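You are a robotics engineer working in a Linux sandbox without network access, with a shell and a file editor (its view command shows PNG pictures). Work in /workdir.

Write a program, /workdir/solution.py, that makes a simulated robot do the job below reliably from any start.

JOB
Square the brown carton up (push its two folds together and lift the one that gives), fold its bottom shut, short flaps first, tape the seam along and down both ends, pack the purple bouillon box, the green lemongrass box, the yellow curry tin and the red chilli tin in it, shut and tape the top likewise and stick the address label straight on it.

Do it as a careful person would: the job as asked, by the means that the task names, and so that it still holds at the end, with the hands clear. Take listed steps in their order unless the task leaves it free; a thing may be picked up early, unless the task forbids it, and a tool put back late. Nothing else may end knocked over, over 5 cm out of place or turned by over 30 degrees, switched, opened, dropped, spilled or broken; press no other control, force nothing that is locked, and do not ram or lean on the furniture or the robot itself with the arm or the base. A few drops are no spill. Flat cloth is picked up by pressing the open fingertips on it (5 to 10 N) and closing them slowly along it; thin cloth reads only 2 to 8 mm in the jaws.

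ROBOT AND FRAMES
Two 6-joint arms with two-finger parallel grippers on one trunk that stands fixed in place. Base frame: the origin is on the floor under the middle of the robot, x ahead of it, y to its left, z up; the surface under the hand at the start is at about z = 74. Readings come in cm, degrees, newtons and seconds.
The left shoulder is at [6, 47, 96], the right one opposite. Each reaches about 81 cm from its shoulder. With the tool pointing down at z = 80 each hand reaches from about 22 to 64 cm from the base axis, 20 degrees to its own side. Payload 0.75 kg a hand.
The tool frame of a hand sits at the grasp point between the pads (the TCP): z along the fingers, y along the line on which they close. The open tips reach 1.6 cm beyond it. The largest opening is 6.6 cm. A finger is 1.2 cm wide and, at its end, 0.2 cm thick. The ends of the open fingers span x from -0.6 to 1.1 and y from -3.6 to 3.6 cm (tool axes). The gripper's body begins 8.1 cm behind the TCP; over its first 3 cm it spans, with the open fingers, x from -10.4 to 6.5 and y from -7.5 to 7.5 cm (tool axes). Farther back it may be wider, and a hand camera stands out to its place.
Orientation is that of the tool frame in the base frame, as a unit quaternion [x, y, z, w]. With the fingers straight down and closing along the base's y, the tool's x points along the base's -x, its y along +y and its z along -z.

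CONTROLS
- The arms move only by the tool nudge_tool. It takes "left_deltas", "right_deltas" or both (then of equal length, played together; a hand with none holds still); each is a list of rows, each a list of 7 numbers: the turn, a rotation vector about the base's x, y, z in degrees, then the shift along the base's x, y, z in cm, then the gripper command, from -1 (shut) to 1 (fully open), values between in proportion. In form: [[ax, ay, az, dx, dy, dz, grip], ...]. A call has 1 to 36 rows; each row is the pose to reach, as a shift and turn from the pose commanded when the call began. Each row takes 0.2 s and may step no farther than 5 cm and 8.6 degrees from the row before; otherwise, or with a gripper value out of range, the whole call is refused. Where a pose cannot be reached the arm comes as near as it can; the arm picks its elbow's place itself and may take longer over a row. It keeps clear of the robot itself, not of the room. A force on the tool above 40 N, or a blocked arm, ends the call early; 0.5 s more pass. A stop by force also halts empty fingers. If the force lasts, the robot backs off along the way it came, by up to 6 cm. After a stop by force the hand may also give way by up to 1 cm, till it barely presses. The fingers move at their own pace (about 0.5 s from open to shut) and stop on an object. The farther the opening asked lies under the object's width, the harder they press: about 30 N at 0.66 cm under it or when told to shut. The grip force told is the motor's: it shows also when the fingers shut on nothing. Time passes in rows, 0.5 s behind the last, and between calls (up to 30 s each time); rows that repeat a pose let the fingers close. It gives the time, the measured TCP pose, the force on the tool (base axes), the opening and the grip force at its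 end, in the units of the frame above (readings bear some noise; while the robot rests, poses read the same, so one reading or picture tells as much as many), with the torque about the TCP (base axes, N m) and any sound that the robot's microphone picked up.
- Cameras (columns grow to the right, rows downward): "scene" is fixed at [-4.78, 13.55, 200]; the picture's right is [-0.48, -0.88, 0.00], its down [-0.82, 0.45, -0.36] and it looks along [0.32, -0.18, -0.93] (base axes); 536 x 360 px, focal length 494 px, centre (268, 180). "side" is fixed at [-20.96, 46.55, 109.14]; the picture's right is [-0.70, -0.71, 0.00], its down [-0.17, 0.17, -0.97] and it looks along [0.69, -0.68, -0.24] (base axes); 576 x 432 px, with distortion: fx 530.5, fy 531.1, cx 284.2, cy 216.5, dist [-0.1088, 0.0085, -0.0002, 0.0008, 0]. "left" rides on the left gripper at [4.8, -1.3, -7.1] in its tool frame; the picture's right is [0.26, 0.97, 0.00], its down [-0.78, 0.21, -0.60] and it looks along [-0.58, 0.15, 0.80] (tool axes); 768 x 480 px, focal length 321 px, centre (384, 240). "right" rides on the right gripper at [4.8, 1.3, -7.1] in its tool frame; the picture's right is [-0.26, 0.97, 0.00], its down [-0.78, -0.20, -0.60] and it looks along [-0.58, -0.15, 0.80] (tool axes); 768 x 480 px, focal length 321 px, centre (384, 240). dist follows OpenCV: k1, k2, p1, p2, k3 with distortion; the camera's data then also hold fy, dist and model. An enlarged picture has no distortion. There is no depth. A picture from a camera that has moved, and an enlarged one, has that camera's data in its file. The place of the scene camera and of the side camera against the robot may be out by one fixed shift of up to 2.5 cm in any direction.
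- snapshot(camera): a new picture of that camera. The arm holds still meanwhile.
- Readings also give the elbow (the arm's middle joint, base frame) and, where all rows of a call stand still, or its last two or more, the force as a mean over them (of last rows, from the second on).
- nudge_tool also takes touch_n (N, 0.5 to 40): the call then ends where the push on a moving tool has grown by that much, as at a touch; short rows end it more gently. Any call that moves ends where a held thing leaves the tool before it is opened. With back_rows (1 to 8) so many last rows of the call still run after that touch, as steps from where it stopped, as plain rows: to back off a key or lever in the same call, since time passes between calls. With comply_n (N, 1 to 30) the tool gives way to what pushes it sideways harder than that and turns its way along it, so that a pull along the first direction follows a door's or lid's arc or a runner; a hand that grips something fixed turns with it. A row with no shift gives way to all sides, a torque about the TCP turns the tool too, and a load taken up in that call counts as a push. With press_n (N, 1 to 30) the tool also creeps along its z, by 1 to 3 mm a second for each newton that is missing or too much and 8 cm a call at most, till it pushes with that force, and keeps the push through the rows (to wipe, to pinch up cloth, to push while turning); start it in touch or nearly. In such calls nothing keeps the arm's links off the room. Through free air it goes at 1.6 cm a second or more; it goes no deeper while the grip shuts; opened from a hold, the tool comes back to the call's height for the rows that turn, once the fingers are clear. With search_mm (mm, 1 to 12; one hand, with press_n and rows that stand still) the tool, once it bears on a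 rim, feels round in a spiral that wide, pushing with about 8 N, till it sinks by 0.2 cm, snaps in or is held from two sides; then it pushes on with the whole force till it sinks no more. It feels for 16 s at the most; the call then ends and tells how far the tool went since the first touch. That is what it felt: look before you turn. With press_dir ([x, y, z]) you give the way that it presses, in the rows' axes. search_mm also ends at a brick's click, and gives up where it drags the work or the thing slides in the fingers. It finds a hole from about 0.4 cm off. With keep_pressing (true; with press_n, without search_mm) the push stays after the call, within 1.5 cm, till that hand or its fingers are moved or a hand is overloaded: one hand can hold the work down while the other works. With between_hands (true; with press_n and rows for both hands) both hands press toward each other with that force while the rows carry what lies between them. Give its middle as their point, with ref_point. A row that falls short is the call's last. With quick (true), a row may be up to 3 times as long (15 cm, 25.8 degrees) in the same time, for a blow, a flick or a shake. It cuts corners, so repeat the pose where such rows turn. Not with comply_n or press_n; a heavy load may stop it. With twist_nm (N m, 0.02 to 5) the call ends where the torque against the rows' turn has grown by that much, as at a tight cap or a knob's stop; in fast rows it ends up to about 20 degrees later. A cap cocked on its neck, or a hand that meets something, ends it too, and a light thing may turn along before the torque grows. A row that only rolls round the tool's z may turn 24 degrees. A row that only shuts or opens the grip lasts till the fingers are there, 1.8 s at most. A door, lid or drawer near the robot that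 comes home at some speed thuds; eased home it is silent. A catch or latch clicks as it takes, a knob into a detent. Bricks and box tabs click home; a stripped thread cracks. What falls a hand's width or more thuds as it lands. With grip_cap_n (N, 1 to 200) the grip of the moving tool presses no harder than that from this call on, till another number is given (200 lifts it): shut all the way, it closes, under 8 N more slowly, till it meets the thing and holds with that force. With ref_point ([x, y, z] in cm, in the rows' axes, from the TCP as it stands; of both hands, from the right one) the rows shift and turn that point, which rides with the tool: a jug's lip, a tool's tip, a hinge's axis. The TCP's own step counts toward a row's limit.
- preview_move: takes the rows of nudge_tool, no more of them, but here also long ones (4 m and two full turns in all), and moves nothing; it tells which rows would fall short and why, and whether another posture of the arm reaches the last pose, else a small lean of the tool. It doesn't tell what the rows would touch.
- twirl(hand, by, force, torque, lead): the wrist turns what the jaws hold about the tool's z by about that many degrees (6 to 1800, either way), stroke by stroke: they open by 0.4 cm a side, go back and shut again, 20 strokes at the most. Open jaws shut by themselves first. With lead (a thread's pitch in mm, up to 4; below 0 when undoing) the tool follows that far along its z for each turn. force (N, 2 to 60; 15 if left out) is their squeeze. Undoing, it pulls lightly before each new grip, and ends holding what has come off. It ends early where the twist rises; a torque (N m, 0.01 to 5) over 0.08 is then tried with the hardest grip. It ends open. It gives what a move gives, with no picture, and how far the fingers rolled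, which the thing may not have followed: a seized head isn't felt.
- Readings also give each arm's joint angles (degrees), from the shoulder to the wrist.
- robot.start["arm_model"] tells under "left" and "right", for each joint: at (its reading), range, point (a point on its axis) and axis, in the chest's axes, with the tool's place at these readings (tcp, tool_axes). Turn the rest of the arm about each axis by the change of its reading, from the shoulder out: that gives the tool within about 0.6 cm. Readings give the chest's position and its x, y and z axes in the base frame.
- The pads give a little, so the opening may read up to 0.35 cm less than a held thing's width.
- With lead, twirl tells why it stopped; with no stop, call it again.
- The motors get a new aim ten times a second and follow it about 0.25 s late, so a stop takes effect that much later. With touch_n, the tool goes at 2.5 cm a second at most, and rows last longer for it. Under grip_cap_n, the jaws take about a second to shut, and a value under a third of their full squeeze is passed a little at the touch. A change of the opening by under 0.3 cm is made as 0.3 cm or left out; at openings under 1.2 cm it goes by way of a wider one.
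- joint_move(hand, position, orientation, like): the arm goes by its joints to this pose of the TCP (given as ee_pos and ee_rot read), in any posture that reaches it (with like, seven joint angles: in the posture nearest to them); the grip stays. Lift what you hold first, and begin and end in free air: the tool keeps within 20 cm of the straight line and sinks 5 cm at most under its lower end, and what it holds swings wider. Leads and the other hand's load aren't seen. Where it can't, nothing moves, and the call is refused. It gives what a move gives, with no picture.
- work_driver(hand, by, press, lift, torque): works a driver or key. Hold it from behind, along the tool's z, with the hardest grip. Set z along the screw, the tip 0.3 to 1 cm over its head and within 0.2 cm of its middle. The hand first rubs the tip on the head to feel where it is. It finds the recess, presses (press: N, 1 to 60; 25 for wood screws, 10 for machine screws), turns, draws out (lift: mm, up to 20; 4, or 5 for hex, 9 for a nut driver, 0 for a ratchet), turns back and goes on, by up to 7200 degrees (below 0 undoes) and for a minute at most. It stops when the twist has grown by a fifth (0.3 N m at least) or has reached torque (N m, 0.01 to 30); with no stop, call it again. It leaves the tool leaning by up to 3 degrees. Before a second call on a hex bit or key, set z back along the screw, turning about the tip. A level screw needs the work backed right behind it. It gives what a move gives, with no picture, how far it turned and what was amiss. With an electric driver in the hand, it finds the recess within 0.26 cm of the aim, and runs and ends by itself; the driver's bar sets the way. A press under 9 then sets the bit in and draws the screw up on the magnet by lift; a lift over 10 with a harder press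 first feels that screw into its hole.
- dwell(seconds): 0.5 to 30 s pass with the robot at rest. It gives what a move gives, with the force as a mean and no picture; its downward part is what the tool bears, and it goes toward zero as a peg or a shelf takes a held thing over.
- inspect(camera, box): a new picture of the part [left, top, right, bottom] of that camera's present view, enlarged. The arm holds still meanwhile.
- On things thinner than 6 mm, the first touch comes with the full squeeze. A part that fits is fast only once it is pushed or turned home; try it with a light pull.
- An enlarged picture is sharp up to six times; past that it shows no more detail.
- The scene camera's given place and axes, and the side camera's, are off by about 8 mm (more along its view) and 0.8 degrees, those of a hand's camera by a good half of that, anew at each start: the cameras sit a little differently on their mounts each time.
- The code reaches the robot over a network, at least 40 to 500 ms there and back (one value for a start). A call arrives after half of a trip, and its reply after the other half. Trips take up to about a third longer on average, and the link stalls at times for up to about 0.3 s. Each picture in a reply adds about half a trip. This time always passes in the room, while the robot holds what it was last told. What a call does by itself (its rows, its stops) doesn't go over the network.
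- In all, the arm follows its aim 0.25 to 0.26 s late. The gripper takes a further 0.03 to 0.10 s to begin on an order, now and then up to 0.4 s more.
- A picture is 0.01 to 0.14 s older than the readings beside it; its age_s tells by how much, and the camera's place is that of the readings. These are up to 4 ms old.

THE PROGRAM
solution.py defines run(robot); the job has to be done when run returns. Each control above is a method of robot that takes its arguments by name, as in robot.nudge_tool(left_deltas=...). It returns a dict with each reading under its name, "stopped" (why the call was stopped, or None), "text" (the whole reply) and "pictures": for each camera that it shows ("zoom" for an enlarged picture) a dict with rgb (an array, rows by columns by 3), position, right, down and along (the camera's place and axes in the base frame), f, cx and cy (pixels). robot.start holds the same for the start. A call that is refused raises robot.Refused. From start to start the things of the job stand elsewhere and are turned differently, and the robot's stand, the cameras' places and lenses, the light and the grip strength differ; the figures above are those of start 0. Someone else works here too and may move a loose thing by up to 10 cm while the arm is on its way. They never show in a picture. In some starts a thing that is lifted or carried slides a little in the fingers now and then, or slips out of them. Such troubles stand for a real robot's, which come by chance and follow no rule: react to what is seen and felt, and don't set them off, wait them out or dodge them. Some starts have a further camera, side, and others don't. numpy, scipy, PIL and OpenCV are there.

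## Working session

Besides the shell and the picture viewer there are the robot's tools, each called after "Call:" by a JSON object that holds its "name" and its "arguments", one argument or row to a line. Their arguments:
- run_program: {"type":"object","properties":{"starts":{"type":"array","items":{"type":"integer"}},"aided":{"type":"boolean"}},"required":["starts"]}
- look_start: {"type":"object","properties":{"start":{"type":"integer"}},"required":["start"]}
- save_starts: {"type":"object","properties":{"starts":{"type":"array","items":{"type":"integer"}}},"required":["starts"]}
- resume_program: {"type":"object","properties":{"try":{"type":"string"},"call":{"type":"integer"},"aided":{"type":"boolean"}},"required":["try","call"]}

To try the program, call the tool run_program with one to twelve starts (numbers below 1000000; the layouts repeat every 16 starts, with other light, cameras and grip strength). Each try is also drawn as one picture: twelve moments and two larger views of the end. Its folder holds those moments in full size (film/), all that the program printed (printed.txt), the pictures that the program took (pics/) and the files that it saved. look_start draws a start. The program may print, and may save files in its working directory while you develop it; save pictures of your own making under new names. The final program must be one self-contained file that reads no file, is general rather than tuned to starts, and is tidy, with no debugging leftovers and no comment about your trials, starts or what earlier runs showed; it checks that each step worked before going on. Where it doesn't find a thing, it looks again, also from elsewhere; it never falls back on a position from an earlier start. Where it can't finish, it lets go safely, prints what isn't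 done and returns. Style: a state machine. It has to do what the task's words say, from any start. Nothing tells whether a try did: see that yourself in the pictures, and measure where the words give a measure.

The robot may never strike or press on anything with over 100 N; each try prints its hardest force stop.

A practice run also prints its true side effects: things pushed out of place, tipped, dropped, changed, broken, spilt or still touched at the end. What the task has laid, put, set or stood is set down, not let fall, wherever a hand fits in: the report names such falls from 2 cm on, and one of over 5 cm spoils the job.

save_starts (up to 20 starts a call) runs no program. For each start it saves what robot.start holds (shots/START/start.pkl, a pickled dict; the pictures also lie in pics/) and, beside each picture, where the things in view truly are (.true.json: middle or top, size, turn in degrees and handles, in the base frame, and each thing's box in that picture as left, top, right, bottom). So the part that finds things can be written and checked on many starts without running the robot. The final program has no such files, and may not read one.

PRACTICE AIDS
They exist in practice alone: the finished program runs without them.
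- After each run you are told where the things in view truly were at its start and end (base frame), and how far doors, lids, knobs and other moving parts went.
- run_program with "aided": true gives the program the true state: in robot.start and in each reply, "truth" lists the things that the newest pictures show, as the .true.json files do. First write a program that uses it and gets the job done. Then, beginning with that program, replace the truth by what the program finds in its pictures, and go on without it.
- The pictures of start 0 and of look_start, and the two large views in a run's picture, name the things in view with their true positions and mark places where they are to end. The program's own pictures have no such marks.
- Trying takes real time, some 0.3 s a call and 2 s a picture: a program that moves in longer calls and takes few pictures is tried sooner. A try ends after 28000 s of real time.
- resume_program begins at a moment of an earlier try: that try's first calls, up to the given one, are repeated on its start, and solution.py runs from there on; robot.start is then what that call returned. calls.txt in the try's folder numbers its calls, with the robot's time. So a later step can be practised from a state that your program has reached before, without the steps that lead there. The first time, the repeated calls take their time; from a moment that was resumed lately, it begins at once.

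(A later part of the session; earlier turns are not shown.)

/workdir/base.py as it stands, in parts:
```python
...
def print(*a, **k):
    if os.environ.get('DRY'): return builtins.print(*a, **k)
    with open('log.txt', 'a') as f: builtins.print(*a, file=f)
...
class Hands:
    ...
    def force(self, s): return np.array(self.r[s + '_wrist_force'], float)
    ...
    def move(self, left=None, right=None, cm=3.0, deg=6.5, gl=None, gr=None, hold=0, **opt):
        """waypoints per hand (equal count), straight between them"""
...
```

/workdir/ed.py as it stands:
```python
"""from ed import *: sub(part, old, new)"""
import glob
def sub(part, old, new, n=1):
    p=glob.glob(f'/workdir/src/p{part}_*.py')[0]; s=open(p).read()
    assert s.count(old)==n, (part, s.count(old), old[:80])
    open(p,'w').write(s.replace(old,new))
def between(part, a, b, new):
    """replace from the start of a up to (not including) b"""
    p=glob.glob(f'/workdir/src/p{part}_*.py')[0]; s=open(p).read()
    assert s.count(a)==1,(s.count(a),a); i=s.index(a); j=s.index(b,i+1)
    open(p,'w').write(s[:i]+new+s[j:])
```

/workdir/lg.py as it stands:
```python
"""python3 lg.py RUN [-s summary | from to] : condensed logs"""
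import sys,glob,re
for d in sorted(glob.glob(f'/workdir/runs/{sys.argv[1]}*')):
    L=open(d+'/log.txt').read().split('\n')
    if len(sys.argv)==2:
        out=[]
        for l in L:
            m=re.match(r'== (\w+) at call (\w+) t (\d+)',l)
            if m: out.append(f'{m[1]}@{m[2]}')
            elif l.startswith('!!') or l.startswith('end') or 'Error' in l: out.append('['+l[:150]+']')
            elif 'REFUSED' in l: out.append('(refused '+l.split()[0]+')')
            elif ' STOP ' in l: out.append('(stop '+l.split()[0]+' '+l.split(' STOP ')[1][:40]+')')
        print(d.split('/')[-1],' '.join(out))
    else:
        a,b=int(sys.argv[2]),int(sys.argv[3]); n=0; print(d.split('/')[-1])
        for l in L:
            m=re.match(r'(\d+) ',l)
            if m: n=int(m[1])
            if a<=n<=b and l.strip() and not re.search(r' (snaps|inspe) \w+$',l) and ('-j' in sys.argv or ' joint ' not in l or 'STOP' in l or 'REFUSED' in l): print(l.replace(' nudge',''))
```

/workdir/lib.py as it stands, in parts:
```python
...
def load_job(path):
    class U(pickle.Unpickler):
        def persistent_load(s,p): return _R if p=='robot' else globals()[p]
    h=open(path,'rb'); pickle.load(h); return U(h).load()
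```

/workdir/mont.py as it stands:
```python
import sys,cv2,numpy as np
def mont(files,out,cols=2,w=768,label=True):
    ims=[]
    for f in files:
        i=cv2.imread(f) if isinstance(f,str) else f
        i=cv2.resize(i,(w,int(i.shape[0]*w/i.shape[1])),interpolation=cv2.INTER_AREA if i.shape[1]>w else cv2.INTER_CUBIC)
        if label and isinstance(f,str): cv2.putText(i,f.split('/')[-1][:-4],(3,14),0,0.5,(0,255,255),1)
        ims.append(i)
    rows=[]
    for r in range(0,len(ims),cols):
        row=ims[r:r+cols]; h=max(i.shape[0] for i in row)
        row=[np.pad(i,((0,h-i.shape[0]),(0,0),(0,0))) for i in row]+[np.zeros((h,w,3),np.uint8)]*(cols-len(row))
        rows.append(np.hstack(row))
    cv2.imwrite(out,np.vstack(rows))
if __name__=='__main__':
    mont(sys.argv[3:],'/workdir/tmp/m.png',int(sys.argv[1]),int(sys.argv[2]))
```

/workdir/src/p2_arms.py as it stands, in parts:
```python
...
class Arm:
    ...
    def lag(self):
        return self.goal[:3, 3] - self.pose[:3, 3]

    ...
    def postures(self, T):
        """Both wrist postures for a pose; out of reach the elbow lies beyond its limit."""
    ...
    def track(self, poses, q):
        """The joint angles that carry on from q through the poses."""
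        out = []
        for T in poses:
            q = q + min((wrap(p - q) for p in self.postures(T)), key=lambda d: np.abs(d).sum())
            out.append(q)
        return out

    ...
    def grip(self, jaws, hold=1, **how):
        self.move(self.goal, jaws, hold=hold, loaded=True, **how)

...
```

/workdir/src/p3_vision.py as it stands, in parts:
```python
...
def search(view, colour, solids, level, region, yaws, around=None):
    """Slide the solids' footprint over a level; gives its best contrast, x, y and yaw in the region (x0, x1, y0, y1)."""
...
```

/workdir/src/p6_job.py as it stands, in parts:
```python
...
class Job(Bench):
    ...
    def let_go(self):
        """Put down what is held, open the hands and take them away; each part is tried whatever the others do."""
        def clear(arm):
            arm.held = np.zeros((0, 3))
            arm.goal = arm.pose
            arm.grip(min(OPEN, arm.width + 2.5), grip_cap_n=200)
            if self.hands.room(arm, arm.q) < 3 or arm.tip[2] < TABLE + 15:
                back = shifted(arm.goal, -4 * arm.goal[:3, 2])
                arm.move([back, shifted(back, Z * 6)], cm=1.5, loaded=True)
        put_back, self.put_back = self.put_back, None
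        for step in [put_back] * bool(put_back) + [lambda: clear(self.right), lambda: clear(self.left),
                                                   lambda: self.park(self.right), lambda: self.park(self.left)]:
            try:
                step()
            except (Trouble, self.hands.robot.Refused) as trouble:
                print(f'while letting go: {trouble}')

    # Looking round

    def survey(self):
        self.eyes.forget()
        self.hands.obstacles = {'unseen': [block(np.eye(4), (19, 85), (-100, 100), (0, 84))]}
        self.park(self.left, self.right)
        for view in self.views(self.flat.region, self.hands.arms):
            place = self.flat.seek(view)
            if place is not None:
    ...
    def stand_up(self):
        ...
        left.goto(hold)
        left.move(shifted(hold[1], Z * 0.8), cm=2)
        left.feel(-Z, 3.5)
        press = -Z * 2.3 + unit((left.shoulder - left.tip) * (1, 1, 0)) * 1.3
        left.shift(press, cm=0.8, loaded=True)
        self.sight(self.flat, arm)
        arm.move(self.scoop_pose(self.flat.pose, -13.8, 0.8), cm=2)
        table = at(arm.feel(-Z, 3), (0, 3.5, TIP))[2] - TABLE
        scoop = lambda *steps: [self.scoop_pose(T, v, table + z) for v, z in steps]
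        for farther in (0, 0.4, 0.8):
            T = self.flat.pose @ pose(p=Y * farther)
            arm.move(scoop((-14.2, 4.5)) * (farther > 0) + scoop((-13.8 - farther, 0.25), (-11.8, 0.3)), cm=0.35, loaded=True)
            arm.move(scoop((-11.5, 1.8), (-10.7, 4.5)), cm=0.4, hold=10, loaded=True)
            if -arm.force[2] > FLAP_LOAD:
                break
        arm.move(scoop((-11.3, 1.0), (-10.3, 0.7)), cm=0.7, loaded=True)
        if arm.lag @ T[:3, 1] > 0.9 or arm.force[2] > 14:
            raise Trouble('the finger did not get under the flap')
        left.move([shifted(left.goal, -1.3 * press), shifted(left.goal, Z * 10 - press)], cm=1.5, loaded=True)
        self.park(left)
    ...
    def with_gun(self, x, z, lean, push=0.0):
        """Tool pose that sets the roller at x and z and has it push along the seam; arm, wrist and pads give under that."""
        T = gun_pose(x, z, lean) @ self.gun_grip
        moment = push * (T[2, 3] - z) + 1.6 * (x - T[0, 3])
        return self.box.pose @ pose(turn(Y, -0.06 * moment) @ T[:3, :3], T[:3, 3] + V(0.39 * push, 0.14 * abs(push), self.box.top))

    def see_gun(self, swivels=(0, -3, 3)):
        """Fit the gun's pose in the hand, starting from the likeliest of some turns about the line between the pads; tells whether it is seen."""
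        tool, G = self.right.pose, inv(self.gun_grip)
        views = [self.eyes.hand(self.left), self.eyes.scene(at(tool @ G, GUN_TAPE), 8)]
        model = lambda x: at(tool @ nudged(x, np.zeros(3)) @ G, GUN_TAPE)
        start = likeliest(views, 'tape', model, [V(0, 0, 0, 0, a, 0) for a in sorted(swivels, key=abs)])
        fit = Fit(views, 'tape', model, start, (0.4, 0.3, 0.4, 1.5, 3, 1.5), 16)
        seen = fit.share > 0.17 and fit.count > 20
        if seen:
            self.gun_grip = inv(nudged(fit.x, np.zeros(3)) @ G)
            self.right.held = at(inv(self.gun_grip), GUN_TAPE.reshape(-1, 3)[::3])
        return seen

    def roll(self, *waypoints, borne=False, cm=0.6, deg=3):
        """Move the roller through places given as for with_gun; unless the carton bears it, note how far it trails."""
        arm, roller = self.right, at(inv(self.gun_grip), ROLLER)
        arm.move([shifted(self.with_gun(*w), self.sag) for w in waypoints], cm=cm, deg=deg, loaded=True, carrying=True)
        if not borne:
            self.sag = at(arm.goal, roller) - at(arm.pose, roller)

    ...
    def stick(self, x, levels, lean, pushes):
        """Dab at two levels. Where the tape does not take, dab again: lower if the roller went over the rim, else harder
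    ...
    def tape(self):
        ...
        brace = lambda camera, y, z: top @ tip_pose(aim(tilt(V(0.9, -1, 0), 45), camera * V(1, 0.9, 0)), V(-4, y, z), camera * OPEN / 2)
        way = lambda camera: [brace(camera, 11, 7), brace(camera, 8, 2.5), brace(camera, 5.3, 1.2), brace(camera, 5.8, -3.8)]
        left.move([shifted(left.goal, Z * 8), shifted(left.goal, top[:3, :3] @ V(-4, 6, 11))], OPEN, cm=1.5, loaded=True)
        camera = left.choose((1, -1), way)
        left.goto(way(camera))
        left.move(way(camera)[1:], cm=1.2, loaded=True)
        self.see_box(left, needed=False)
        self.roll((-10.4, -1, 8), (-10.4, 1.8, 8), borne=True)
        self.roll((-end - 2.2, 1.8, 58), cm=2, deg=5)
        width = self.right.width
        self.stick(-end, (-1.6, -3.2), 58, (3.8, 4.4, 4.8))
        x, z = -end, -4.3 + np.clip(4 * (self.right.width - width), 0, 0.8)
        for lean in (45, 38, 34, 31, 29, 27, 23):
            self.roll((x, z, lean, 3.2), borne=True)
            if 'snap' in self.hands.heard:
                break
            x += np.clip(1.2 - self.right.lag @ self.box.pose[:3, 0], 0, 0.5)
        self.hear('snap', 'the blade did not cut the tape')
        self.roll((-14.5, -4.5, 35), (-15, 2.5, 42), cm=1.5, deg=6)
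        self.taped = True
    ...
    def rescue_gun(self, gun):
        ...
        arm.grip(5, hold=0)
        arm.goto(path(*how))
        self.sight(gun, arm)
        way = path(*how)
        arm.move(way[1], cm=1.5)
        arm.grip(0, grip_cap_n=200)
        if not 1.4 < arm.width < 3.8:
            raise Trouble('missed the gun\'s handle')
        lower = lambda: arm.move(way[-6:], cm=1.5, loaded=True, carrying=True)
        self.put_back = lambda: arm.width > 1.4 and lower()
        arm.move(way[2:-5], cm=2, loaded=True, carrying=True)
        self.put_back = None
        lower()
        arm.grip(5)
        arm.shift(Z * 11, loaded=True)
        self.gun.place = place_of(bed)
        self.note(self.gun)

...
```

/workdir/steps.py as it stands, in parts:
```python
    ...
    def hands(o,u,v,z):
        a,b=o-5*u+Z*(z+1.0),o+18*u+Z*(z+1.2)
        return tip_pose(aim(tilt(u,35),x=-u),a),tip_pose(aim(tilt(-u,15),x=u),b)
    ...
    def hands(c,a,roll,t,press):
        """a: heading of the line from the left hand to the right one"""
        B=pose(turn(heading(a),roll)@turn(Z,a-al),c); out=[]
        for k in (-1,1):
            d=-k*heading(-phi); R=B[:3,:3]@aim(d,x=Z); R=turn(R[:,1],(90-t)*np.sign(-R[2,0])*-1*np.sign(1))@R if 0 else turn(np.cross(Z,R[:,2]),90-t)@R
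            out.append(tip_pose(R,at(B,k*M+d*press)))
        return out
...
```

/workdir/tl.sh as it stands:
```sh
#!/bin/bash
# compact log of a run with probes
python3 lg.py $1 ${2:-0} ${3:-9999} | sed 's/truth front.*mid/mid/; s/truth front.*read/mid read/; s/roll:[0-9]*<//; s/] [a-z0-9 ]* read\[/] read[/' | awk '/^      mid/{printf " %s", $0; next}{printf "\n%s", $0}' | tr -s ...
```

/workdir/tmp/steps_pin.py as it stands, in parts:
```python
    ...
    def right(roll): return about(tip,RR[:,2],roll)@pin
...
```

```bash
cd /workdir
for s in 123 129; do ./tl.sh 141_start$s 0 9999 170 | grep 'stand_up' | grep -v 'L[0-9]* tip\|^ stand\|^==' | sed 's/stopped in//; s/the force on.*//' | awk '/R2 /{n++; if(n>0){last=$0; next}} {if(last!=""){print last; last=""}; print}' | cut -c1-130 | head -34; echo; done; cat tmp/sc.py | head -30
```

```text
107 106s stand_up:1500 R5 tip[35.7 -23.1 77.5] lag[0.3 0.5 -0.1] a1 F[-2 -2 5] w6.60
109 108s stand_up:1501 R2 tip[35.6 -23.2 76.7] lag[0.4 0.5 0 ] a1 F[-12 -8 21] w6.53
110 110s stand_up:1505 R8 tip[35.6 -23.1 76.8] lag[2.3 0.8 0.2] a3 F[-3 -2 7] w6.55 STOP  row 6 (right hand): 
!! stand_up:  row 6 (right hand): 
138 138s stand_up:1500 R5 tip[35.7 -23.3 77 ] lag[0.6 0.3 0.5] a1 F[-2 -3 4] w6.60
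140 140s stand_up:1501 R2 tip[35.9 -23.5 76.7] lag[0.4 0.4 0 ] a1 F[-13 -8 22] w6.53
141 142s stand_up:1505 R8 tip[36 -23.3 76.8] lag[2.3 0.7 0.3] a3 F[-2 -1 5] w6.58 STOP  row 6 (right hand): 
!! stand_up:  row 6 (right hand): 
169 170s stand_up:1500 R5 tip[36.2 -24.1 77 ] lag[0.4 0.7 0.4] a1 F[-3 -2 4] w6.60
171 172s stand_up:1501 R2 tip[36.3 -24 76.8] lag[0.3 0.6 0 ] a1 F[-13 -10 22] w6.50
172 173s stand_up:1505 R8 tip[36.3 -23.8 76.7] lag[2.2 0.9 0.3] a3 F[-4 -2 7] w6.55 STOP  row 6 (right hand): 
!! stand_up:  row 6 (right hand): 
200 202s stand_up:1500 R5 tip[36.5 -23.9 77.2] lag[0.3 0.4 0.3] a1 F[-3 -2 5] w6.60
202 204s stand_up:1501 R2 tip[36.7 -23.6 76.8] lag[0.1 0.1 -0 ] a1 F[-10 -10 17] w6.55
203 206s stand_up:1505 R8 tip[38.1 -23 76.8] lag[0.6 -0.2 0.2] a1 F[-7 -4 4] w6.60
204 211s stand_up:1506 R22 tip[39.2 -22.8 80.8] lag[0.6 -0.1 0.5] a1 F[-1 1 -11] w6.60
205 213s stand_up:1509 R9 tip[40 -22.8 77.3] lag[0.2 -0 0.2] a1 F[-4 -3 3] w6.60
209 224s stand_up:1516 R21 tip[43.7 -22.1 88.6] lag[0.2 -0 0.2] a1 F[0 1 -4] w0.25
210 227s stand_up:1520 R12 tip[47.6 -21.3 99.3] lag[0 -0.1 0.7] a1 F[-11 -7 -5] w0.25
211 228s stand_up:1521 R4 tip[47.3 -21 98.5] lag[0.3 -0.4 -0.2] a0 F[10 8 8] w0.25
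212 230s stand_up:1522 R2 tip[47.5 -21.4 98.2] lag[0.2 -0 0.2] a1 F[9 5 4] w1.45
213 231s stand_up:1523 R5 tip[47.6 -21.3 96 ] lag[0.1 -0.1 0.1] a0 F[6 4 3] w1.45
214 232s stand_up:1524 R3 tip[47.6 -21.3 96 ] lag[0.1 -0.1 0.1] a0 F[3 1 2] w0.25

127 154s stand_up:1500 R5 tip[34.4 -28.6 77.5] lag[0.1 0.2 -0 ] a1 F[-2 -2 3] w6.59
130 158s stand_up:1501 R2 tip[34.4 -28.6 76.6] lag[0.1 0.2 -0.2] a1 F[-14 -9 27] w6.40
131 160s stand_up:1505 R9 tip[34.5 -28.4 76.7] lag[2.1 -0 0.2] a3 F[-4 -1 8] w6.56 STOP  row 8 (right hand): 
!! stand_up:  row 8 (right hand): 
159 194s stand_up:1500 R5 tip[34.4 -28.5 77.1] lag[0.2 0 0.4] a1 F[-2 -3 4] w6.59
162 197s stand_up:1501 R2 tip[34.5 -28.4 76.7] lag[0.2 -0 -0.3] a1 F[-13 -5 23] w6.46
163 200s stand_up:1505 R9 tip[36.3 -28.5 76.8] lag[0.3 -0 0.2] a1 F[-6 -4 3] w6.59
164 205s stand_up:1506 R22 tip[37.3 -28.5 80.8] lag[0.4 0 0.4] a1 F[-2 0 -11] w6.59
165 207s stand_up:1509 R9 tip[38 -28.7 77.3] lag[0.1 0.1 0 ] a0 F[-2 -2 3] w6.59
169 219s stand_up:1516 R21 tip[41.6 -28.6 88.6] lag[0.3 -0 0.1] a0 F[-1 1 -4] w0.26
170 222s stand_up:1520 R12 tip[45.5 -28.8 99.5] lag[0.2 0.1 0.4] a0 F[-9 -3 -5] w0.26
171 224s stand_up:1521 R4 tip[45.5 -28.6 97.8] lag[0.2 -0.1 0.3] a1 F[3 2 7] w0.26
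172 225s stand_up:1522 R2 tip[45.6 -28.8 97.6] lag[0.1 0 0.5] a1 F[2 1 3] w1.34
173 227s stand_up:1523 R5 tip[45.5 -28.8 95.5] lag[0.2 0.1 0.3] a1 F[0 1 2] w1.34
174 229s stand_up:1524 R3 tip[45.5 -28.8 95.4] lag[0.2 0.1 0.4] a1 F[-3 -0 4] w0.26

import re,glob,numpy as np
def P(l):
    g=lambda k:np.array(re.search(k+r'\[([^\]]*)\]',l).group(1).split(),float)
    return g('tip'),g('lag'),g(' F'),float(re.search(r' w(\S+)',l).group(1))
rows=[]
for f in sorted(glob.glob('runs/1*/log.txt')):
    L=[l for l in open(f) if re.search(r' stand_up:\d+ nudge R',l)]
    for i,l in enumerate(L):
        if ' R22 ' in l and i+2<len(L):
            a,b,c,d,t=P(L[i-1]),P(l),P(L[i+1]),P(L[i+2]),P(L[i-2])
            rows.append((f[5:-8],b[2][2],b[1][2],a[2][2],a[0][2]-t[0][2],np.hypot(*a[1][:2]),c[2][2],c[0][2]-t[0][2],d[2][2],d[3],t[0][2],t[3]))
print(len(rows))
print('run  Fz_up lagz | Fz_in z_in lag_in | Fz_down z_down | Fz_free w | ztouch w')
for r in sorted(rows,key=lambda r:-r[1])[:12]: print(r[0],np.round(r[1:],2))
print('fails'); 
for r in rows:
    if r[9]<.06 or r[9]>.55: print(r[0],np.round(r[1:],2))
A=np.array([r[1:] for r in rows]); print(np.percentile(A,[0,5,50,95,100],axis=0).round(2))
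```

```bash
cd /workdir && cat > tmp/sc2.py <<'EOF'
import re,glob,numpy as np
np.set_printoptions(suppress=True,linewidth=200)
def P(l):
    g=lambda k:np.array(re.search(k+r'\[([^\]]*)\]',l).group(1).split(),float)
    return g('tip'),g('lag'),g(' F'),float(re.search(r' w(\S+)',l).group(1))
rows=[]
for f in sorted(glob.glob('runs/1[1-9]*/log.txt')):
    L=[l for l in open(f) if re.search(r' stand_up:\d+ nudge R',l)]
    for i,l in enumerate(L):
        if re.search(r' R(8|9|10) ',l) and ' R2 ' in L[i-1] and (i+1==len(L) or ' R22 ' in L[i+1] or 'STOP' in l):
            t0,t,a=P(L[i-2]),P(L[i-1]),P(l); up=P(L[i+1])[2][2] if 'STOP' not in l and i+1<len(L) else 99
            rows.append((f[5:-8],t[1][2],t[2][2],t0[0][2]-t[0][2],t0[2][2],t[3],a[0][2]-t[0][2],a[2][2],np.hypot(*a[2][:2]),np.hypot(*a[1][:2]),a[1][2],up))
print(len(rows)); print('run | touch lagz Fz laststep Fprev w | slide dz Fz Fxy lagxy lagz | Fup')
rows.sort(key=lambda r:-r[1]-r[2]/40)
for r in rows[:16]+rows[-10:]: print(r[0].ljust(14),np.round(r[1:],2))
print(np.percentile(np.array([r[1:] for r in rows]),[5,25,50,75,95],axis=0).round(2))
EOF
python3 tmp/sc2.py
```

```text
83
run | touch lagz Fz laststep Fprev w | slide dz Fz Fxy lagxy lagz | Fup
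141_start123   [ 0.   22.    0.1   4.    6.53  0.1   5.    2.24  2.4   0.3  99.  ]
141_start123   [ 0.   22.    0.    7.    6.5  -0.1   7.    4.47  2.38  0.3  99.  ]
141_start123   [ 0.   21.    0.1   8.    6.53  0.1   7.    3.61  2.44  0.2  99.  ]
133_start77    [  0.    20.     0.1    4.     6.55   0.     7.     8.54   0.28   0.2  -12.  ]
141_start129   [-0.2  27.    0.1   6.    6.4   0.1   8.    4.12  2.1   0.2  99.  ]
137_start106   [ -0.3   30.     0.    12.     6.44   0.1    9.     9.85   0.41   0.2  -11.  ]
129_start75    [  0.1   13.     0.1    3.     6.56   0.     5.     8.94   0.4    0.3  -12.  ]
141_start123   [ -0.    17.     0.1    5.     6.55   0.     4.     8.06   0.63   0.2  -11.  ]
141_start125   [-0.3  29.    0.1  13.    6.48  0.1   6.    8.94  0.4   0.2  -8.  ]
139_start112   [  0.    16.     0.1    5.     6.52   0.     6.     6.32   0.3    0.3  -12.  ]
129_start74    [ -0.3   27.     0.    14.     6.42   0.    11.    11.7    0.51   0.3  -10.  ]
138_start106   [ -0.3   27.     0.     9.     6.48   0.     5.     8.6    0.54   0.2  -11.  ]
140_start61    [ -0.2   23.     0.     8.     6.48   0.3   11.     9.85   0.22  -0.1  -13.  ]
116_start65    [ -0.2   22.     0.    10.     6.47   0.     6.     7.62   0.5    0.2  -10.  ]
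141_start122   [-0.3  26.    0.1  11.    6.48  0.1   5.    8.94  0.42  0.2  -8.  ]
133_start91    [ -0.3   25.     0.1   12.     6.48   0.1    7.    10.3    0.51   0.2  -11.  ]
134_start68    [ -0.3   12.     0.1    3.     6.57   0.3    9.    10.63   0.3   -0.   -10.  ]
135_start89    [ -0.5   20.     0.1   12.     6.38   0.2    5.     8.06   0.58   0.2  -10.  ]
139_start114   [ -0.6   24.     0.    10.     6.43   0.1    3.     8.25   0.51   0.1  -10.  ]
139_start118   [ -0.3   12.     0.1    3.     6.53   0.3    7.     9.22   0.51   0.1  -11.  ]
140_start89    [ -0.3   12.     0.2    3.     6.47   0.1    4.     5.39   0.61   0.2  -10.  ]
141_start131   [ -0.5   20.     0.1    8.     6.48   0.4    8.     9.43   0.5   -0.1  -11.  ]
141_start121   [ -0.3   10.     0.1    4.     6.5    0.3    8.    10.     0.41  -0.   -10.  ]
141_start127   [ -0.6   21.     0.    14.     6.46   0.3    9.    10.63   0.41  -0.   -11.  ]
116_start67    [-0.6  19.    0.   10.    6.48  0.    4.    8.6   0.61  0.2  -9.  ]
135_start70    [ -0.4   10.     0.1    3.     6.55   0.3    9.    12.04   0.45   0.   -10.  ]
[[ -0.5   12.     0.     3.     6.39   0.     3.     4.47   0.22  -0.1  -12.  ]
 [ -0.3   16.     0.     4.     6.46   0.     4.     6.71   0.4    0.1  -11.  ]
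 [ -0.3   18.     0.1    6.     6.49   0.1    5.     8.06   0.51   0.2  -10.  ]
 [ -0.2   21.5    0.1    9.     6.51   0.2    7.     9.85   0.61   0.2  -10.  ]
 [  0.    27.     0.1   13.     6.55   0.4    9.9   11.7    0.76   0.3   -3.1 ]]
```

```bash
cd /workdir && python3 - <<'EOF'
from ed import *
sub(6,"""        scoop = lambda *steps: [self""","""        eased = max(0.25, arm.lag[2] + arm.force[2] / 32)
        scoop = lambda *steps: [self""")
sub(6,"scoop((-13.8 - farther, 0.25), (-11.8, 0.3))","scoop((-13.8 - farther, eased), (-11.8, eased + 0.05))")
EOF
./tl.sh 141_start121 0 9999 200 | grep -B42 -A14 '^!! tape: stopped' | sed 's/the force on the tool passed its//; s/(the readings.*//' | cut -c1-175; ls runs/141_start121 | grep trouble | sed -n 4,7p
```

```text
643 1082s long_flaps:1723 L17 tip[40.5 -7 87.1] lag[-1 -0.6 -0 ] a2 F[-1 12 4] w0.28 R17 tip[39.2 -17.6 82.9] lag[0 -0.2 -0.2] a0 F[-6 -4 5] w6.61
644 1086s long_flaps:1726 L15 tip[38.5 -10.6 85 ] lag[-0.5 1.5 -3.5] a4 F[1 -4 19] w4.54
645 1088s long_flaps:1731 R5 tip[36.9 -19.9 93 ] lag[0.1 0 -0.3] a0 F[2 1 -5] w6.61
 fit 648_129 card share 0.89 n 367 x[41.7 -13.1 -47. 92.9 90. 90. 90. 90. 90. 90. 90. 90.1] sd 0.04 mid[41.9 -13.3 79.2] b90 f90 l91 r94 sq87
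== fetch_gun at call 646 t 1091 cpu 65
 fit 650_130 red share 0.93 n 124 x[47.9 -47.5 -16.2] sd 0.05 | tin [39.6, -15.1, 79.9] -30.0 t0
651 1094s fetch_gun:1765 R1 tip[32.8 -69.4 104.4] lag[0 -0 -0.1] a0 F[2 -2 -2] w6.61
 fit 653_131 red share 0.94 n 99 x[48. -47.6 -15.5] sd 0.07 | tin [39.6, -15.1, 79.9] -30.0 t0 | gun [47.9, -47.9, 76.9] -16.0 t0
654 1100s fetch_gun:1768 R7 tip[42.7 -48 75.4] lag[0.2 0 0 ] a1 F[2 -0 2] w6.61
655 1102s fetch_gun:1769 R2 tip[42.6 -48 75.2] lag[0.3 -0 0.2] a1 F[3 0 6] w2.18
656 1110s fetch_gun:1775 R36 tip[50.2 -31.9 107.6] lag[0.4 0.2 0.8] a2 F[8 2 -2] w2.18
657 1112s fetch_gun:1775 R3 tip[53 -28.1 104.7] lag[0.4 -0 1 ] a2 F[1 -0 -0] w2.18
== hang_gun at call 657 t 1112 cpu 66
658 1114s hang_gun:1784 R7 tip[55.7 -26.3 104 ] lag[0.3 -0 1 ] a1 F[-8 -2 -7] w2.18
 fit 660_132 tape share 0.48 n 103 x[1. -0. 0.6 -0.8 -3.5 0.5] sd 0.21 roll [56.6 -29.4 95.7] roller [53. -25. 85.1] | gun [55.8, -28.7, 99.3] -12.0 t92
661 1116s hang_gun:1795 R3 tip[55.9 -25.9 105.1] lag[0.2 -0 0.9] a2 F[-8 -3 -5] w2.18
 fit 663_133 tape share 0.61 n 128 x[-0. -0.4 0.2 -0.3 0.6 1.4] sd 0.15 roll [56.6 -29.7 96.8] roller [52.5 -25.7 86.2] | gun [55.8, -28.6, 100.5] -82.0 t88
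== tape at call 661 t 1116 cpu 66
664 1120s tape:1864 R5 tip[56.8 -26.5 99.5] lag[0.3 0.1 1.1] a2 F[0 -0 0] w2.18 M[-19 13 8]
665 1121s tape:1865 R2 tip[56.6 -26 98.7] lag[0.5 -0 1 ] a2 F[0 -0 -1] w2.18 M[-17 9 5]
666 1122s tape:1865 R2 tip[55.3 -24.3 98.6] lag[-0.2 1.3 1 ] a3 F[13 1 -3] w2.21 M[-17 -49 17] | heard: rip
667 1124s tape:1865 R3 tip[56.9 -26.2 98.7] lag[0.3 0.1 0.9] a1 F[-9 -2 -6] w2.18 M[24 2 -13]
668 1125s tape:1865 R3 tip[57 -26.2 101.5] lag[0.2 0.2 0.9] a1 F[2 1 -8] w2.18 M[24 1 -10]
669 1126s tape:1865 R2 tip[55 -24 101.5] lag[-0.3 1.1 0.8] a3 F[14 1 -3] w2.24 M[-15 -64 15]
670 1128s tape:1865 R3 tip[56.5 -26.1 101.5] lag[0.2 0.2 0.9] a1 F[-10 -2 -7] w2.18 M[19 3 -6]
 fit 672_134 tape share 0.44 n 93 x[0.3 0.3 0.3 -1.9 0. 1.9] sd 0.24 roll [55.9 -28.3 92.3] roller [50.6 -22.8 83. ] | gun [56.0, -28.2, 96.5] 147.0 t89
673 1130s tape:1865 R2 tip[56.6 -26.1 101.8] lag[0.4 -0.1 1 ] a2 F[4 1 -7] w2.18 M[-13 24 9]
674 1132s tape:1865 R2 tip[55.5 -24 101.9] lag[-0.2 0.8 0.8] a2 F[13 2 -4] w2.18 M[19 -57 -1] | heard: rip
675 1133s tape:1865 R4 tip[57.3 -26.6 101.6] lag[0.3 0.1 1.1] a2 F[-8 -3 -5] w2.18 M[-9 15 5]
676 1136s tape:1866 R11 tip[51.6 -20.4 106.6] lag[0.3 0.1 0.9] a2 F[10 4 -2] w2.18 M[-20 28 3]
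 fit 678_135 card share 0.77 n 322 x[41.5 -12.9 -47.1 92.7 90. 90. 90. 90. 90. 90. 90. 90.1] sd 0.04 mid[41.7 -13.2 79.2] b90 f90 l91 r94 sq87
 fit 680_136 tape share 0.59 n 115 x[-0.2 -0.1 -0. 2.6 0.5 -1.1] sd 0.18 roll [52.9 -24.6 98.3] roller [49.5 -21.4 87.2] | gun [51.9, -23.4, 102.0] -56.0 t89
681 1144s tape:1869 R23 tip[45.2 -13.7 105.1] lag[-0 0.3 -1 ] a1 F[4 3 6] w2.18 M[20 -1 1] | heard: rip, rip, rip
682 1148s tape:1874 L13 tip[39.8 -2.1 92.4] lag[-0.2 0.1 -0.1] a0 F[5 -9 -2] w6.61
684 1154s tape:1877 L13 tip[43.6 -4.9 81.8] lag[-0.3 1.1 -3.2] a4 F[-12 14 23] w6.61
 fit 686_137 card share 0.74 n 200 x[41.6 -13.1 -47.7 93.6 90. 90. 90. 90. 90. 90. 90. 90.1] sd 0.04
 truth front[47.1 -7.7 79.2] yaw -47.0 tilt 90 b90 f90 l91 r94 sq87
687 1161s tape:1879 R27 tip[36.6 -4.6 106.7] lag[0.3 0.3 0.1] a1 F[-2 -3 -8] w2.18 M[25 17 10] | heard: rip, rip, rip
688 1164s tape:1880 R12 tip[23.4 10.1 98.8] lag[0.5 -0.2 1.3] a1 F[0 -16 -5] w2.18 M[2 55 17] | heard: rip
689 1166s tape:1882 R3 tip[23.5 9.3 93.3] lag[0.4 0.2 4.2] a3 F[-0 -11 -5] w2.18 M[13 34 18] STOP stopped in row 3 (right hand):  limit at 40 N 
 tape:1882 stick:1849 dab:1832 roll:1821 move:329 move:441 play:422
 truth front[47.2 -7.8 79.2] yaw -47.0 tilt 90 b90 f90 l91 r94 sq88
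!! tape: stopped in row 3 (right hand):  limit at 40 N 
693 1169s lay_gun:1910<let_go:1335 R36 tip[23.9 8 89.6] lag[21.4 -53.4 26.7] a78 F[-0 -10 -5] w2.18 STOP stopped in row 3 (right hand):  limit at 40 N 
!! while letting go: stopped in row 3 (right hand):  limit at 40 N 
694 1170s clear:1327<let_go:1335 R2 tip[23.9 8 89.9] lag[0 -0 -0.3] a1 F[0 -1 -5] w4.73 | heard: snap
695 1173s clear:1330<let_go:1335 R8 tip[20.3 9 98.7] lag[0.1 -0.6 -1.3] a1 F[1 3 -4] w4.70
696 1174s clear:1327<let_go:1335 L2 tip[44.1 -5.8 83.5] lag[-0.4 0.8 -1.5] a2 F[1 -1 -5] w6.61
697 1177s clear:1330<let_go:1335 L8 tip[44.3 -3.4 94 ] lag[-0.4 1.3 -3.4] a4 F[2 -1 -4] w6.61
== find_gun at call 702 t 1187 cpu 67
 fit 704_138 red share 0.11 n 12 x[49.1 -15. -36. ] sd 0.22 | tin [40.5, -16.1, 79.9] -28.0 t0
 fit 705_139 red share 0.40 n 31 x[31.8 -3.3 158.1] sd 0.14 | tin [40.5, -16.1, 79.9] -28.0 t0
 fit 706_140 card share 0.73 n 169 x[42.8 -14.2 -45.7 92.9 90. 90. 90. 90. 90. 90. 90. 90.1] sd 0.04
 truth front[48.3 -8.8 79.2] yaw -46.0 tilt 90 
 find_gun:1937 rescue_gun:1977
 truth front[48.3 -8.8 79.2] yaw -46.0 tilt 90 
!! find_gun: no way to get at the fallen gun
f690_trouble_scene.jpg
f691_trouble_left.jpg
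f692_trouble_right.jpg
f707_trouble_scene.jpg
```

```bash
cd /workdir && cat lib.py | head -40; sed -n '688,690p' runs/141_start121/calls.txt | cut -c1-400; ls runs/141_start121/pics | grep -i '69[0-2]\|68[5-6]' ; ls runs/141_start121/job_*tape.pkl; python3 mont.py 3 640 runs/141_start121/f690_trouble_scene.jpg runs/141_start121/f691_trouble_left.jpg runs/141_start121/f692_trouble_right.jpg runs/141_start121/f707_trouble_scene.jpg
```

```text
"""exec the parts into one namespace: from lib import *"""
import glob,os,sys,pickle,json,time
for _f in sorted(glob.glob('/workdir/src/p*.py')): exec(compile(open(_f).read(),_f,'exec'),globals())
np.set_printoptions(precision=2,suppress=True,linewidth=170)
def load_pic(path):
    p=json.load(open(path.replace('.png','.json'))); p={k:(np.array(v,float) if isinstance(v,list) else v) for k,v in p.items()}
    p['rgb']=cv2.imread(path)[...,::-1].copy(); return p
def drawn(view,solids,colour=None):
    im=np.ascontiguousarray(view.rgb[...,::-1]); S=view.local(np.array(solids))
    for uv,W in view.outlines(S).values(): cv2.polylines(im,[np.round(uv*8).astype(np.int32)],True,(255,200,0),1,cv2.LINE_AA,3)
    r=colour and view.rim(S)
    if r:
        st=np.maximum(r[4],.9); f,g,h=find_edges(view.tint(colour),view.hidden(colour),r[2],r[3]*st[:,None],5); hit=g&(np.abs(f*st/r[4])<2.5)
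        for p,a,b in zip(r[2],hit,h):
            if a or not b: cv2.circle(im,tuple(np.round(p).astype(int).tolist()),2,(0,255,0) if a else (0,0,255),-1)
    return im
class _R:
    start={}; Refused=KeyError
def load_job(path):
    class U(pickle.Unpickler):
        def persistent_load(s,p): return _R if p=='robot' else globals()[p]
    h=open(path,'rb'); pickle.load(h); return U(h).load()
688 1164.4 s nudge_tool
689 1166.0 s nudge_tool
690 1166.4 s inspect
690_left.json
690_left.png
691_right.json
691_right.png
runs/141_start121/job_1116.5_tape.pkl
runs/141_start121/job_398.5_tape.pkl
runs/141_start121/job_491.6_check_tape.pkl
```

View /workdir/tmp/m.png

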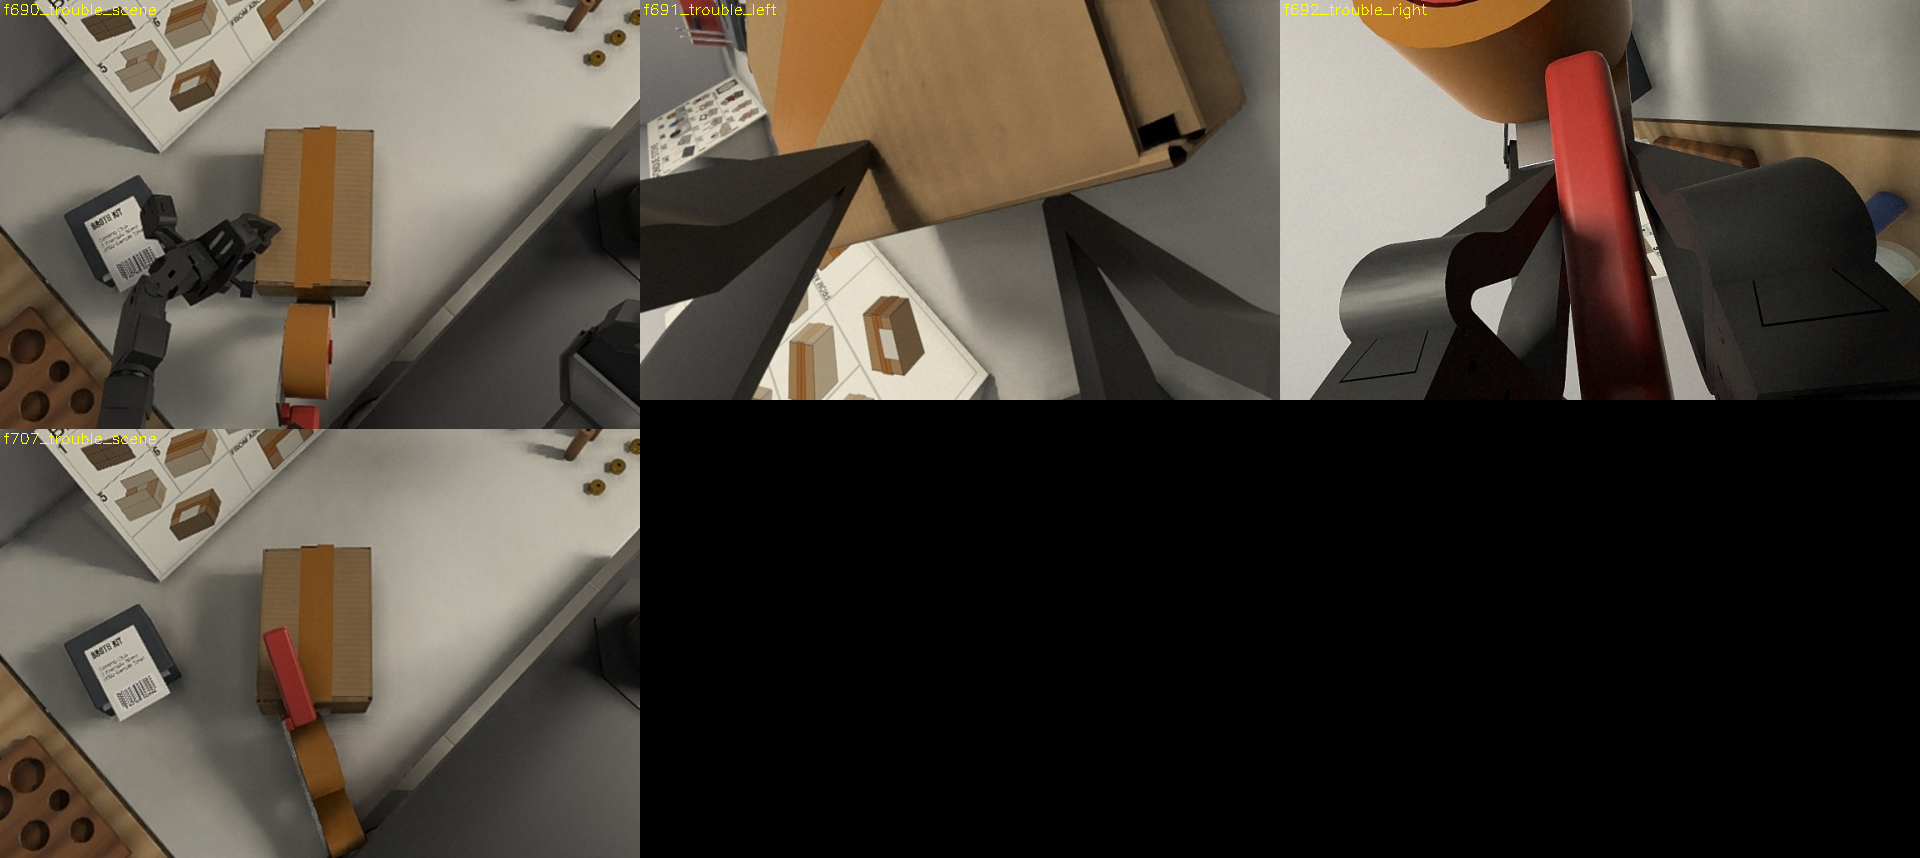

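```bash
cd /workdir && cat > tmp/el.py <<'EOF'
from lib import *
import re
out=[]
for p in sorted(glob.glob('runs/1[34][19]_*/job_*_return_gun.pkl')+glob.glob('runs/141_start121/job_1116.5_tape.pkl')):
    j=load_job(p); arm=j.right
    if '1116.5' in p: j.box.state[:3]=41.6,-13.1,-47.7
    def q(*w):
        T=j.with_gun(*w); x=arm.track([T],arm.q)[0]-arm.offset
        return x[2]
    out.append((q(-14.75,1.8,58),p[5:17],j.box.upright,j.box.state[:3].round(1),round(np.degrees(np.arccos(j.gun_grip[0,2]))),round(arm.offset[2],1),np.round([q(-14.75,1.8,58),q(-14.75,-1.6,58),q(-12.55,-1.6,58,4),q(15,-3.5,-6),q(17,2.5,3),q(14,4,0),q(-11,4,25)])))
out.sort(key=lambda r:r[0])
for r in out[:12]+out[-5:]: print(*r[1:])
print(np.percentile([r[-1] for r in out],[0,10,50,90],axis=0))
EOF
PYTHONPATH=.:$PYTHONPATH python3 tmp/el.py
```

```text
141_start121 True [ 41.6 -13.1 -47.7] 38 0.4 [30. 35. 51. 88. 82. 81. 72.]
141_start123 False [ 41.  -14.9 -44.3] 35 -0.5 [32. 41. 55. 71. 61. 58. 60.]
141_start128 True [ 41.4 -13.7 -46.7] 39 0.3 [43. 46. 58. 90. 84. 83. 77.]
139_start118 True [ 40.7 -13.  -45.1] 40 0.3 [45. 48. 60. 89. 84. 83. 77.]
139_start118 False [ 40.3 -14.4 -42.2] 37 0.3 [46. 52. 63. 72. 63. 61. 66.]
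139_start115 True [ 40.5 -15.  -45.4] 36 -0.2 [47. 50. 62. 87. 82. 81. 78.]
141_start130 True [ 41.9 -13.6 -45.8] 39 -0.3 [47. 50. 62. 88. 83. 81. 78.]
139_start115 False [ 41.  -15.6 -45. ] 38 -0.2 [47. 53. 64. 76. 67. 65. 68.]
141_start128 False [ 39.7 -14.2 -43.4] 38 0.3 [48. 53. 64. 80. 72. 69. 69.]
141_start130 True [ 41.9 -14.  -46.6] 40 -0.3 [48. 51. 62. 90. 84. 83. 79.]
139_start116 False [ 41.  -13.6 -41.3] 39 -0.3 [50. 56. 66. 72. 63. 60. 68.]
141_start127 True [ 41.6 -13.7 -44.8] 39 0.1 [50. 53. 64. 88. 83. 82. 79.]
139_start108 False [ 39.9 -15.  -38.7] 40 0.2 [67. 71. 78. 74. 66. 64. 78.]
141_start130 False [ 40.1 -14.8 -38.1] 39 -0.3 [67. 71. 79. 73. 65. 63. 78.]
141_start131 False [ 41.7 -14.  -40.2] 45 -0.0 [68. 72. 80. 77. 70. 68. 80.]
141_start122 True [ 41.1 -15.1 -40.7] 39 -0.2 [69. 71. 79. 85. 81. 79. 88.]
139_start112 False [ 40.2 -16.1 -38.7] 41 0.3 [71. 75. 83. 75. 67. 66. 81.]
[[30.  35.  51.  70.  61.  58.  60. ]
 [46.5 50.  62.  72.  63.5 61.5 69.5]
 [56.  60.  69.  81.  75.  73.5 78. ]
 [66.  70.  77.5 90.  86.  84.  84. ]]
```

```bash
cd /workdir && python3 - <<'EOF'
from ed import *
between(6,"        put_back, self.put_back = self.put_back, None\n        for step in","    # Looking round",'''
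        def attempt(step, *args):
            try:
                step(*args)
            except (Trouble, self.hands.robot.Refused) as trouble:
                print(f'while letting go: {trouble}')
        put_back, self.put_back = self.put_back, None
        for _ in range(2):
            if put_back and any(arm.jaws == 0 and arm.width > 1.4 for arm in self.hands.arms):
                attempt(put_back)
        for step, arm in product((clear, self.park), (self.right, self.left)):
            attempt(step, arm)

''')
sub(6,"""        lower = lambda: arm.move(way[-6:], cm=1.5, loaded=True, carrying=True)
        self.put_back = lambda: arm.width > 1.4 and lower()
        arm.move(way[2:-5], cm=2, loaded=True, carrying=True)
        self.put_back = None
        lower()
        arm.grip(5)
""","""
        def lower():
            arm.move(way[-6:], cm=1.5, loaded=True, carrying=True)
            arm.grip(5)
        self.put_back = lower
        arm.move(way[2:-5], cm=2, loaded=True, carrying=True)
        self.put_back = None
        lower()
""")
sub(6,"""        self.roll((-end - 2.2, 1.8, 58), cm=2, deg=5)
        width = self.right.width
        self.stick(-end, (-1.6, -3.2), 58, (3.8, 4.4, 4.8))
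""","""        lean = self.lean_in_reach(-end - 2.2, 1.8)
        self.roll((-end - 2.2, 1.8, lean), cm=2, deg=5)
        width = self.right.width
        self.stick(-end, (-1.6, -3.2), lean, (3.8, 4.4, 4.8))
""")
sub(6,"""    def see_gun(self, swivels""",'''    def lean_in_reach(self, x, z):
        """The gun's lean beyond the left wall. The elbow must stay bent, as a straight arm reads its friction as a great force."""
        return next((lean for lean in range(58, 49, -1) if self.right.postures(self.with_gun(x, z, lean))[0][2] > 47), 49)

    def see_gun(self, swivels''')
EOF
./tl.sh 141_start125 0 9999 200 | grep -B9 -A1 '^!! pack: the green' | grep -v 'truth front' | cut -c1-165 | sed -n '1,22p'; ./tl.sh 141_start125 0 9999 200 | grep -B4 '^!! open_top' | cut -c1-170;  grep 'green share' runs/141_start125/log.txt | cut -c1-110 | tail -12
```

```text
 fit 422_094 green share 0.94 n 75 x[33. 11. 131.1] sd 0.06 | box [32.9, 10.7, 75.7] -48.0 t0
 fit 423_095 yellow share 0.90 n 46 x[50.1 2.6 0. ] sd 0.07 | tin [50.1, 2.5, 75.9] -37.0 t0
 fit 424_096 red share 0.93 n 38 x[52.9 10.4 0. ] sd 0.08 | tin [52.9, 10.4, 75.8] -53.0 t0
425 742s take:1186<pack:2105 L1 tip[32.4 69.5 104.4] lag[0.3 0.1 0.1] a0 F[2 1 -1] w6.14
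427 746s take:1188<pack:2105 L2 tip[32.7 11 79.9] lag[0.1 -0.2 0.1] a1 F[-3 4 2] w6.14
 fit 428_097 green share 0.00 n 0 x[33. 11. 131.1] sd 0.85 | box [30.2, 4.6, 75.7] -45.0 t0
 fit 429_098 green share 0.00 n 0 x[33. 11. 131.1] sd 0.85 | box [30.2, 4.6, 75.7] -45.0 t0
 pack:2105 bring_in_reach:1259 <genexpr>:1259 move_aside:1240 move_good:1230 take:1189 sight:1110
!! pack: the green lemongrass box is not where it was
433 750s clear:1327<let_go:1335 R2 tip[32.7 -68.9 104.7] lag[0.1 0 -0.1] a0 F[3 -4 2] w6.54
--
 fit 440_100 purple share 0.77 n 37 x[43.9 6.9 75.5] sd 0.07 | box [43.9, 6.9, 75.6] 76.0 t0
 fit 441_101 green share 0.83 n 67 x[30.2 4.9 134.8] sd 0.07 | box [30.2, 4.6, 75.7] -45.0 t0
 fit 442_102 yellow share 0.90 n 47 x[50.1 2.6 0. ] sd 0.07 | tin [50.1, 2.5, 75.9] -37.0 t0
 fit 443_103 red share 0.93 n 40 x[52.9 10.4 0. ] sd 0.08 | tin [52.9, 10.4, 75.8] -53.0 t0
444 773s take:1186<pack:2105 L1 tip[32.4 69.4 104.4] lag[0.1 0.1 -0.2] a0 F[1 2 -2] w6.10
449 782s take:1188<pack:2105 L2 tip[30.1 4.7 80 ] lag[-0.1 -0 -0.1] a0 F[-1 2 1] w6.10
 fit 450_104 green share 0.56 n 46 x[29.7 4.5 134.7] sd 0.07 | box [30.2, 4.6, 75.7] -45.0 t0
 fit 451_105 green share 0.58 n 82 x[30. 4.9 135.4] sd 0.07 | box [30.2, 4.6, 75.7] -45.0 t0
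 pack:2105 bring_in_reach:1259 <genexpr>:1259 move_aside:1240 move_good:1230 take:1189 sight:1110 mid[ 40.5 -14.7 79.2] f-25 l-0 sq87
!! pack: the green lemongrass box is not where it was
455 786s clear:1327<let_go:1335 R2 tip[32.5 -68.8 104.6] lag[0 -0 -0.1] a0 F[4 -4 1] w6.54
367 650s pinch_flap:1576<open_top:2067 R1 tip[32.8 -68.9 104.7] lag[0 0 0] a0 F[3 -3 -2] w4.96
 fit 370_081 card share 0.55 n 199 x[40.2 -12.7 -123. 94.4 7.1 0. -1.3 0. 90. 90. 90. 90. ] sd 0.06 mid[40.8 -13.2 79.2] b0 f0 l-0 r-0 sq87
 fit 371_082 card share 0.54 n 261 x[40.2 -12.6 -123. 94.6 7.3 0. -1.3 0. 90. 90. 90. 90. ] sd 0.05 mid[40.8 -13.2 79.2] b0 f0 l-0 r-0 sq87
 open_top:2067 centre_box:1621 slide_box:1588 pinch_flap:1578 see_box:1118 mid[ 40.8 -13.2 79.2] b0 f0 l-0 r-0 sq87
!! open_top: the carton does not look as it should
    fit 464_108 green share 0.80 n 65 x[30.2 4.9 134.7] sd 0.07 | box [30.2, 4.6, 75.7] -45.0 t0
    fit 472_111 green share 0.61 n 48 x[29.9 4.8 137.2] sd 0.09 | box [30.2, 4.6, 75.7] -45.0 t0
    fit 473_112 green share 0.56 n 77 x[30.1 4.9 135.3] sd 0.08 | box [30.2, 4.6, 75.7] -45.0 t0
    fit 486_115 green share 0.79 n 64 x[30.2 4.9 134.7] sd 0.07 | box [30.2, 4.6, 75.7] -45.0 t0
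    fit 495_118 green share 0.61 n 50 x[29.7 4.5 134.4] sd 0.06 | box [30.2, 4.6, 75.7] -45.0 t0
    fit 496_119 green share 0.61 n 85 x[30.1 4.9 135.2] sd 0.07 | box [30.2, 4.6, 75.7] -45.0 t0
    fit 510_122 green share 0.80 n 65 x[30.2 4.9 134.7] sd 0.07 | box [30.2, 4.6, 75.7] -45.0 t0
    fit 519_125 green share 0.62 n 48 x[29.9 4.7 137.1] sd 0.11 | box [30.2, 4.6, 75.7] -45.0 t0
    fit 520_126 green share 0.59 n 79 x[30. 4.9 135.6] sd 0.09 | box [30.2, 4.6, 75.7] -45.0 t0
    fit 533_129 green share 0.80 n 65 x[30.2 4.9 134.7] sd 0.07 | box [30.2, 4.6, 75.7] -45.0 t0
    fit 543_132 green share 0.60 n 47 x[29.9 4.8 137.1] sd 0.10 | box [30.2, 4.6, 75.7] -45.0 t0
    fit 544_133 green share 0.59 n 80 x[30.1 4.9 135.3] sd 0.08 | box [30.2, 4.6, 75.7] -45.0 t0
```

```bash
cd /workdir && cd runs/141_start125 && python3 ../../mont.py 3 640 f464_108_0.jpg f472_111_0.jpg f473_112_1.jpg f370_081_0.jpg f370_081_1.jpg; ls /workdir/tmp/m.png tmp/m.png 2>&1
```

```text
ls: cannot access 'tmp/m.png': No such file or directory
/workdir/tmp/m.png
```

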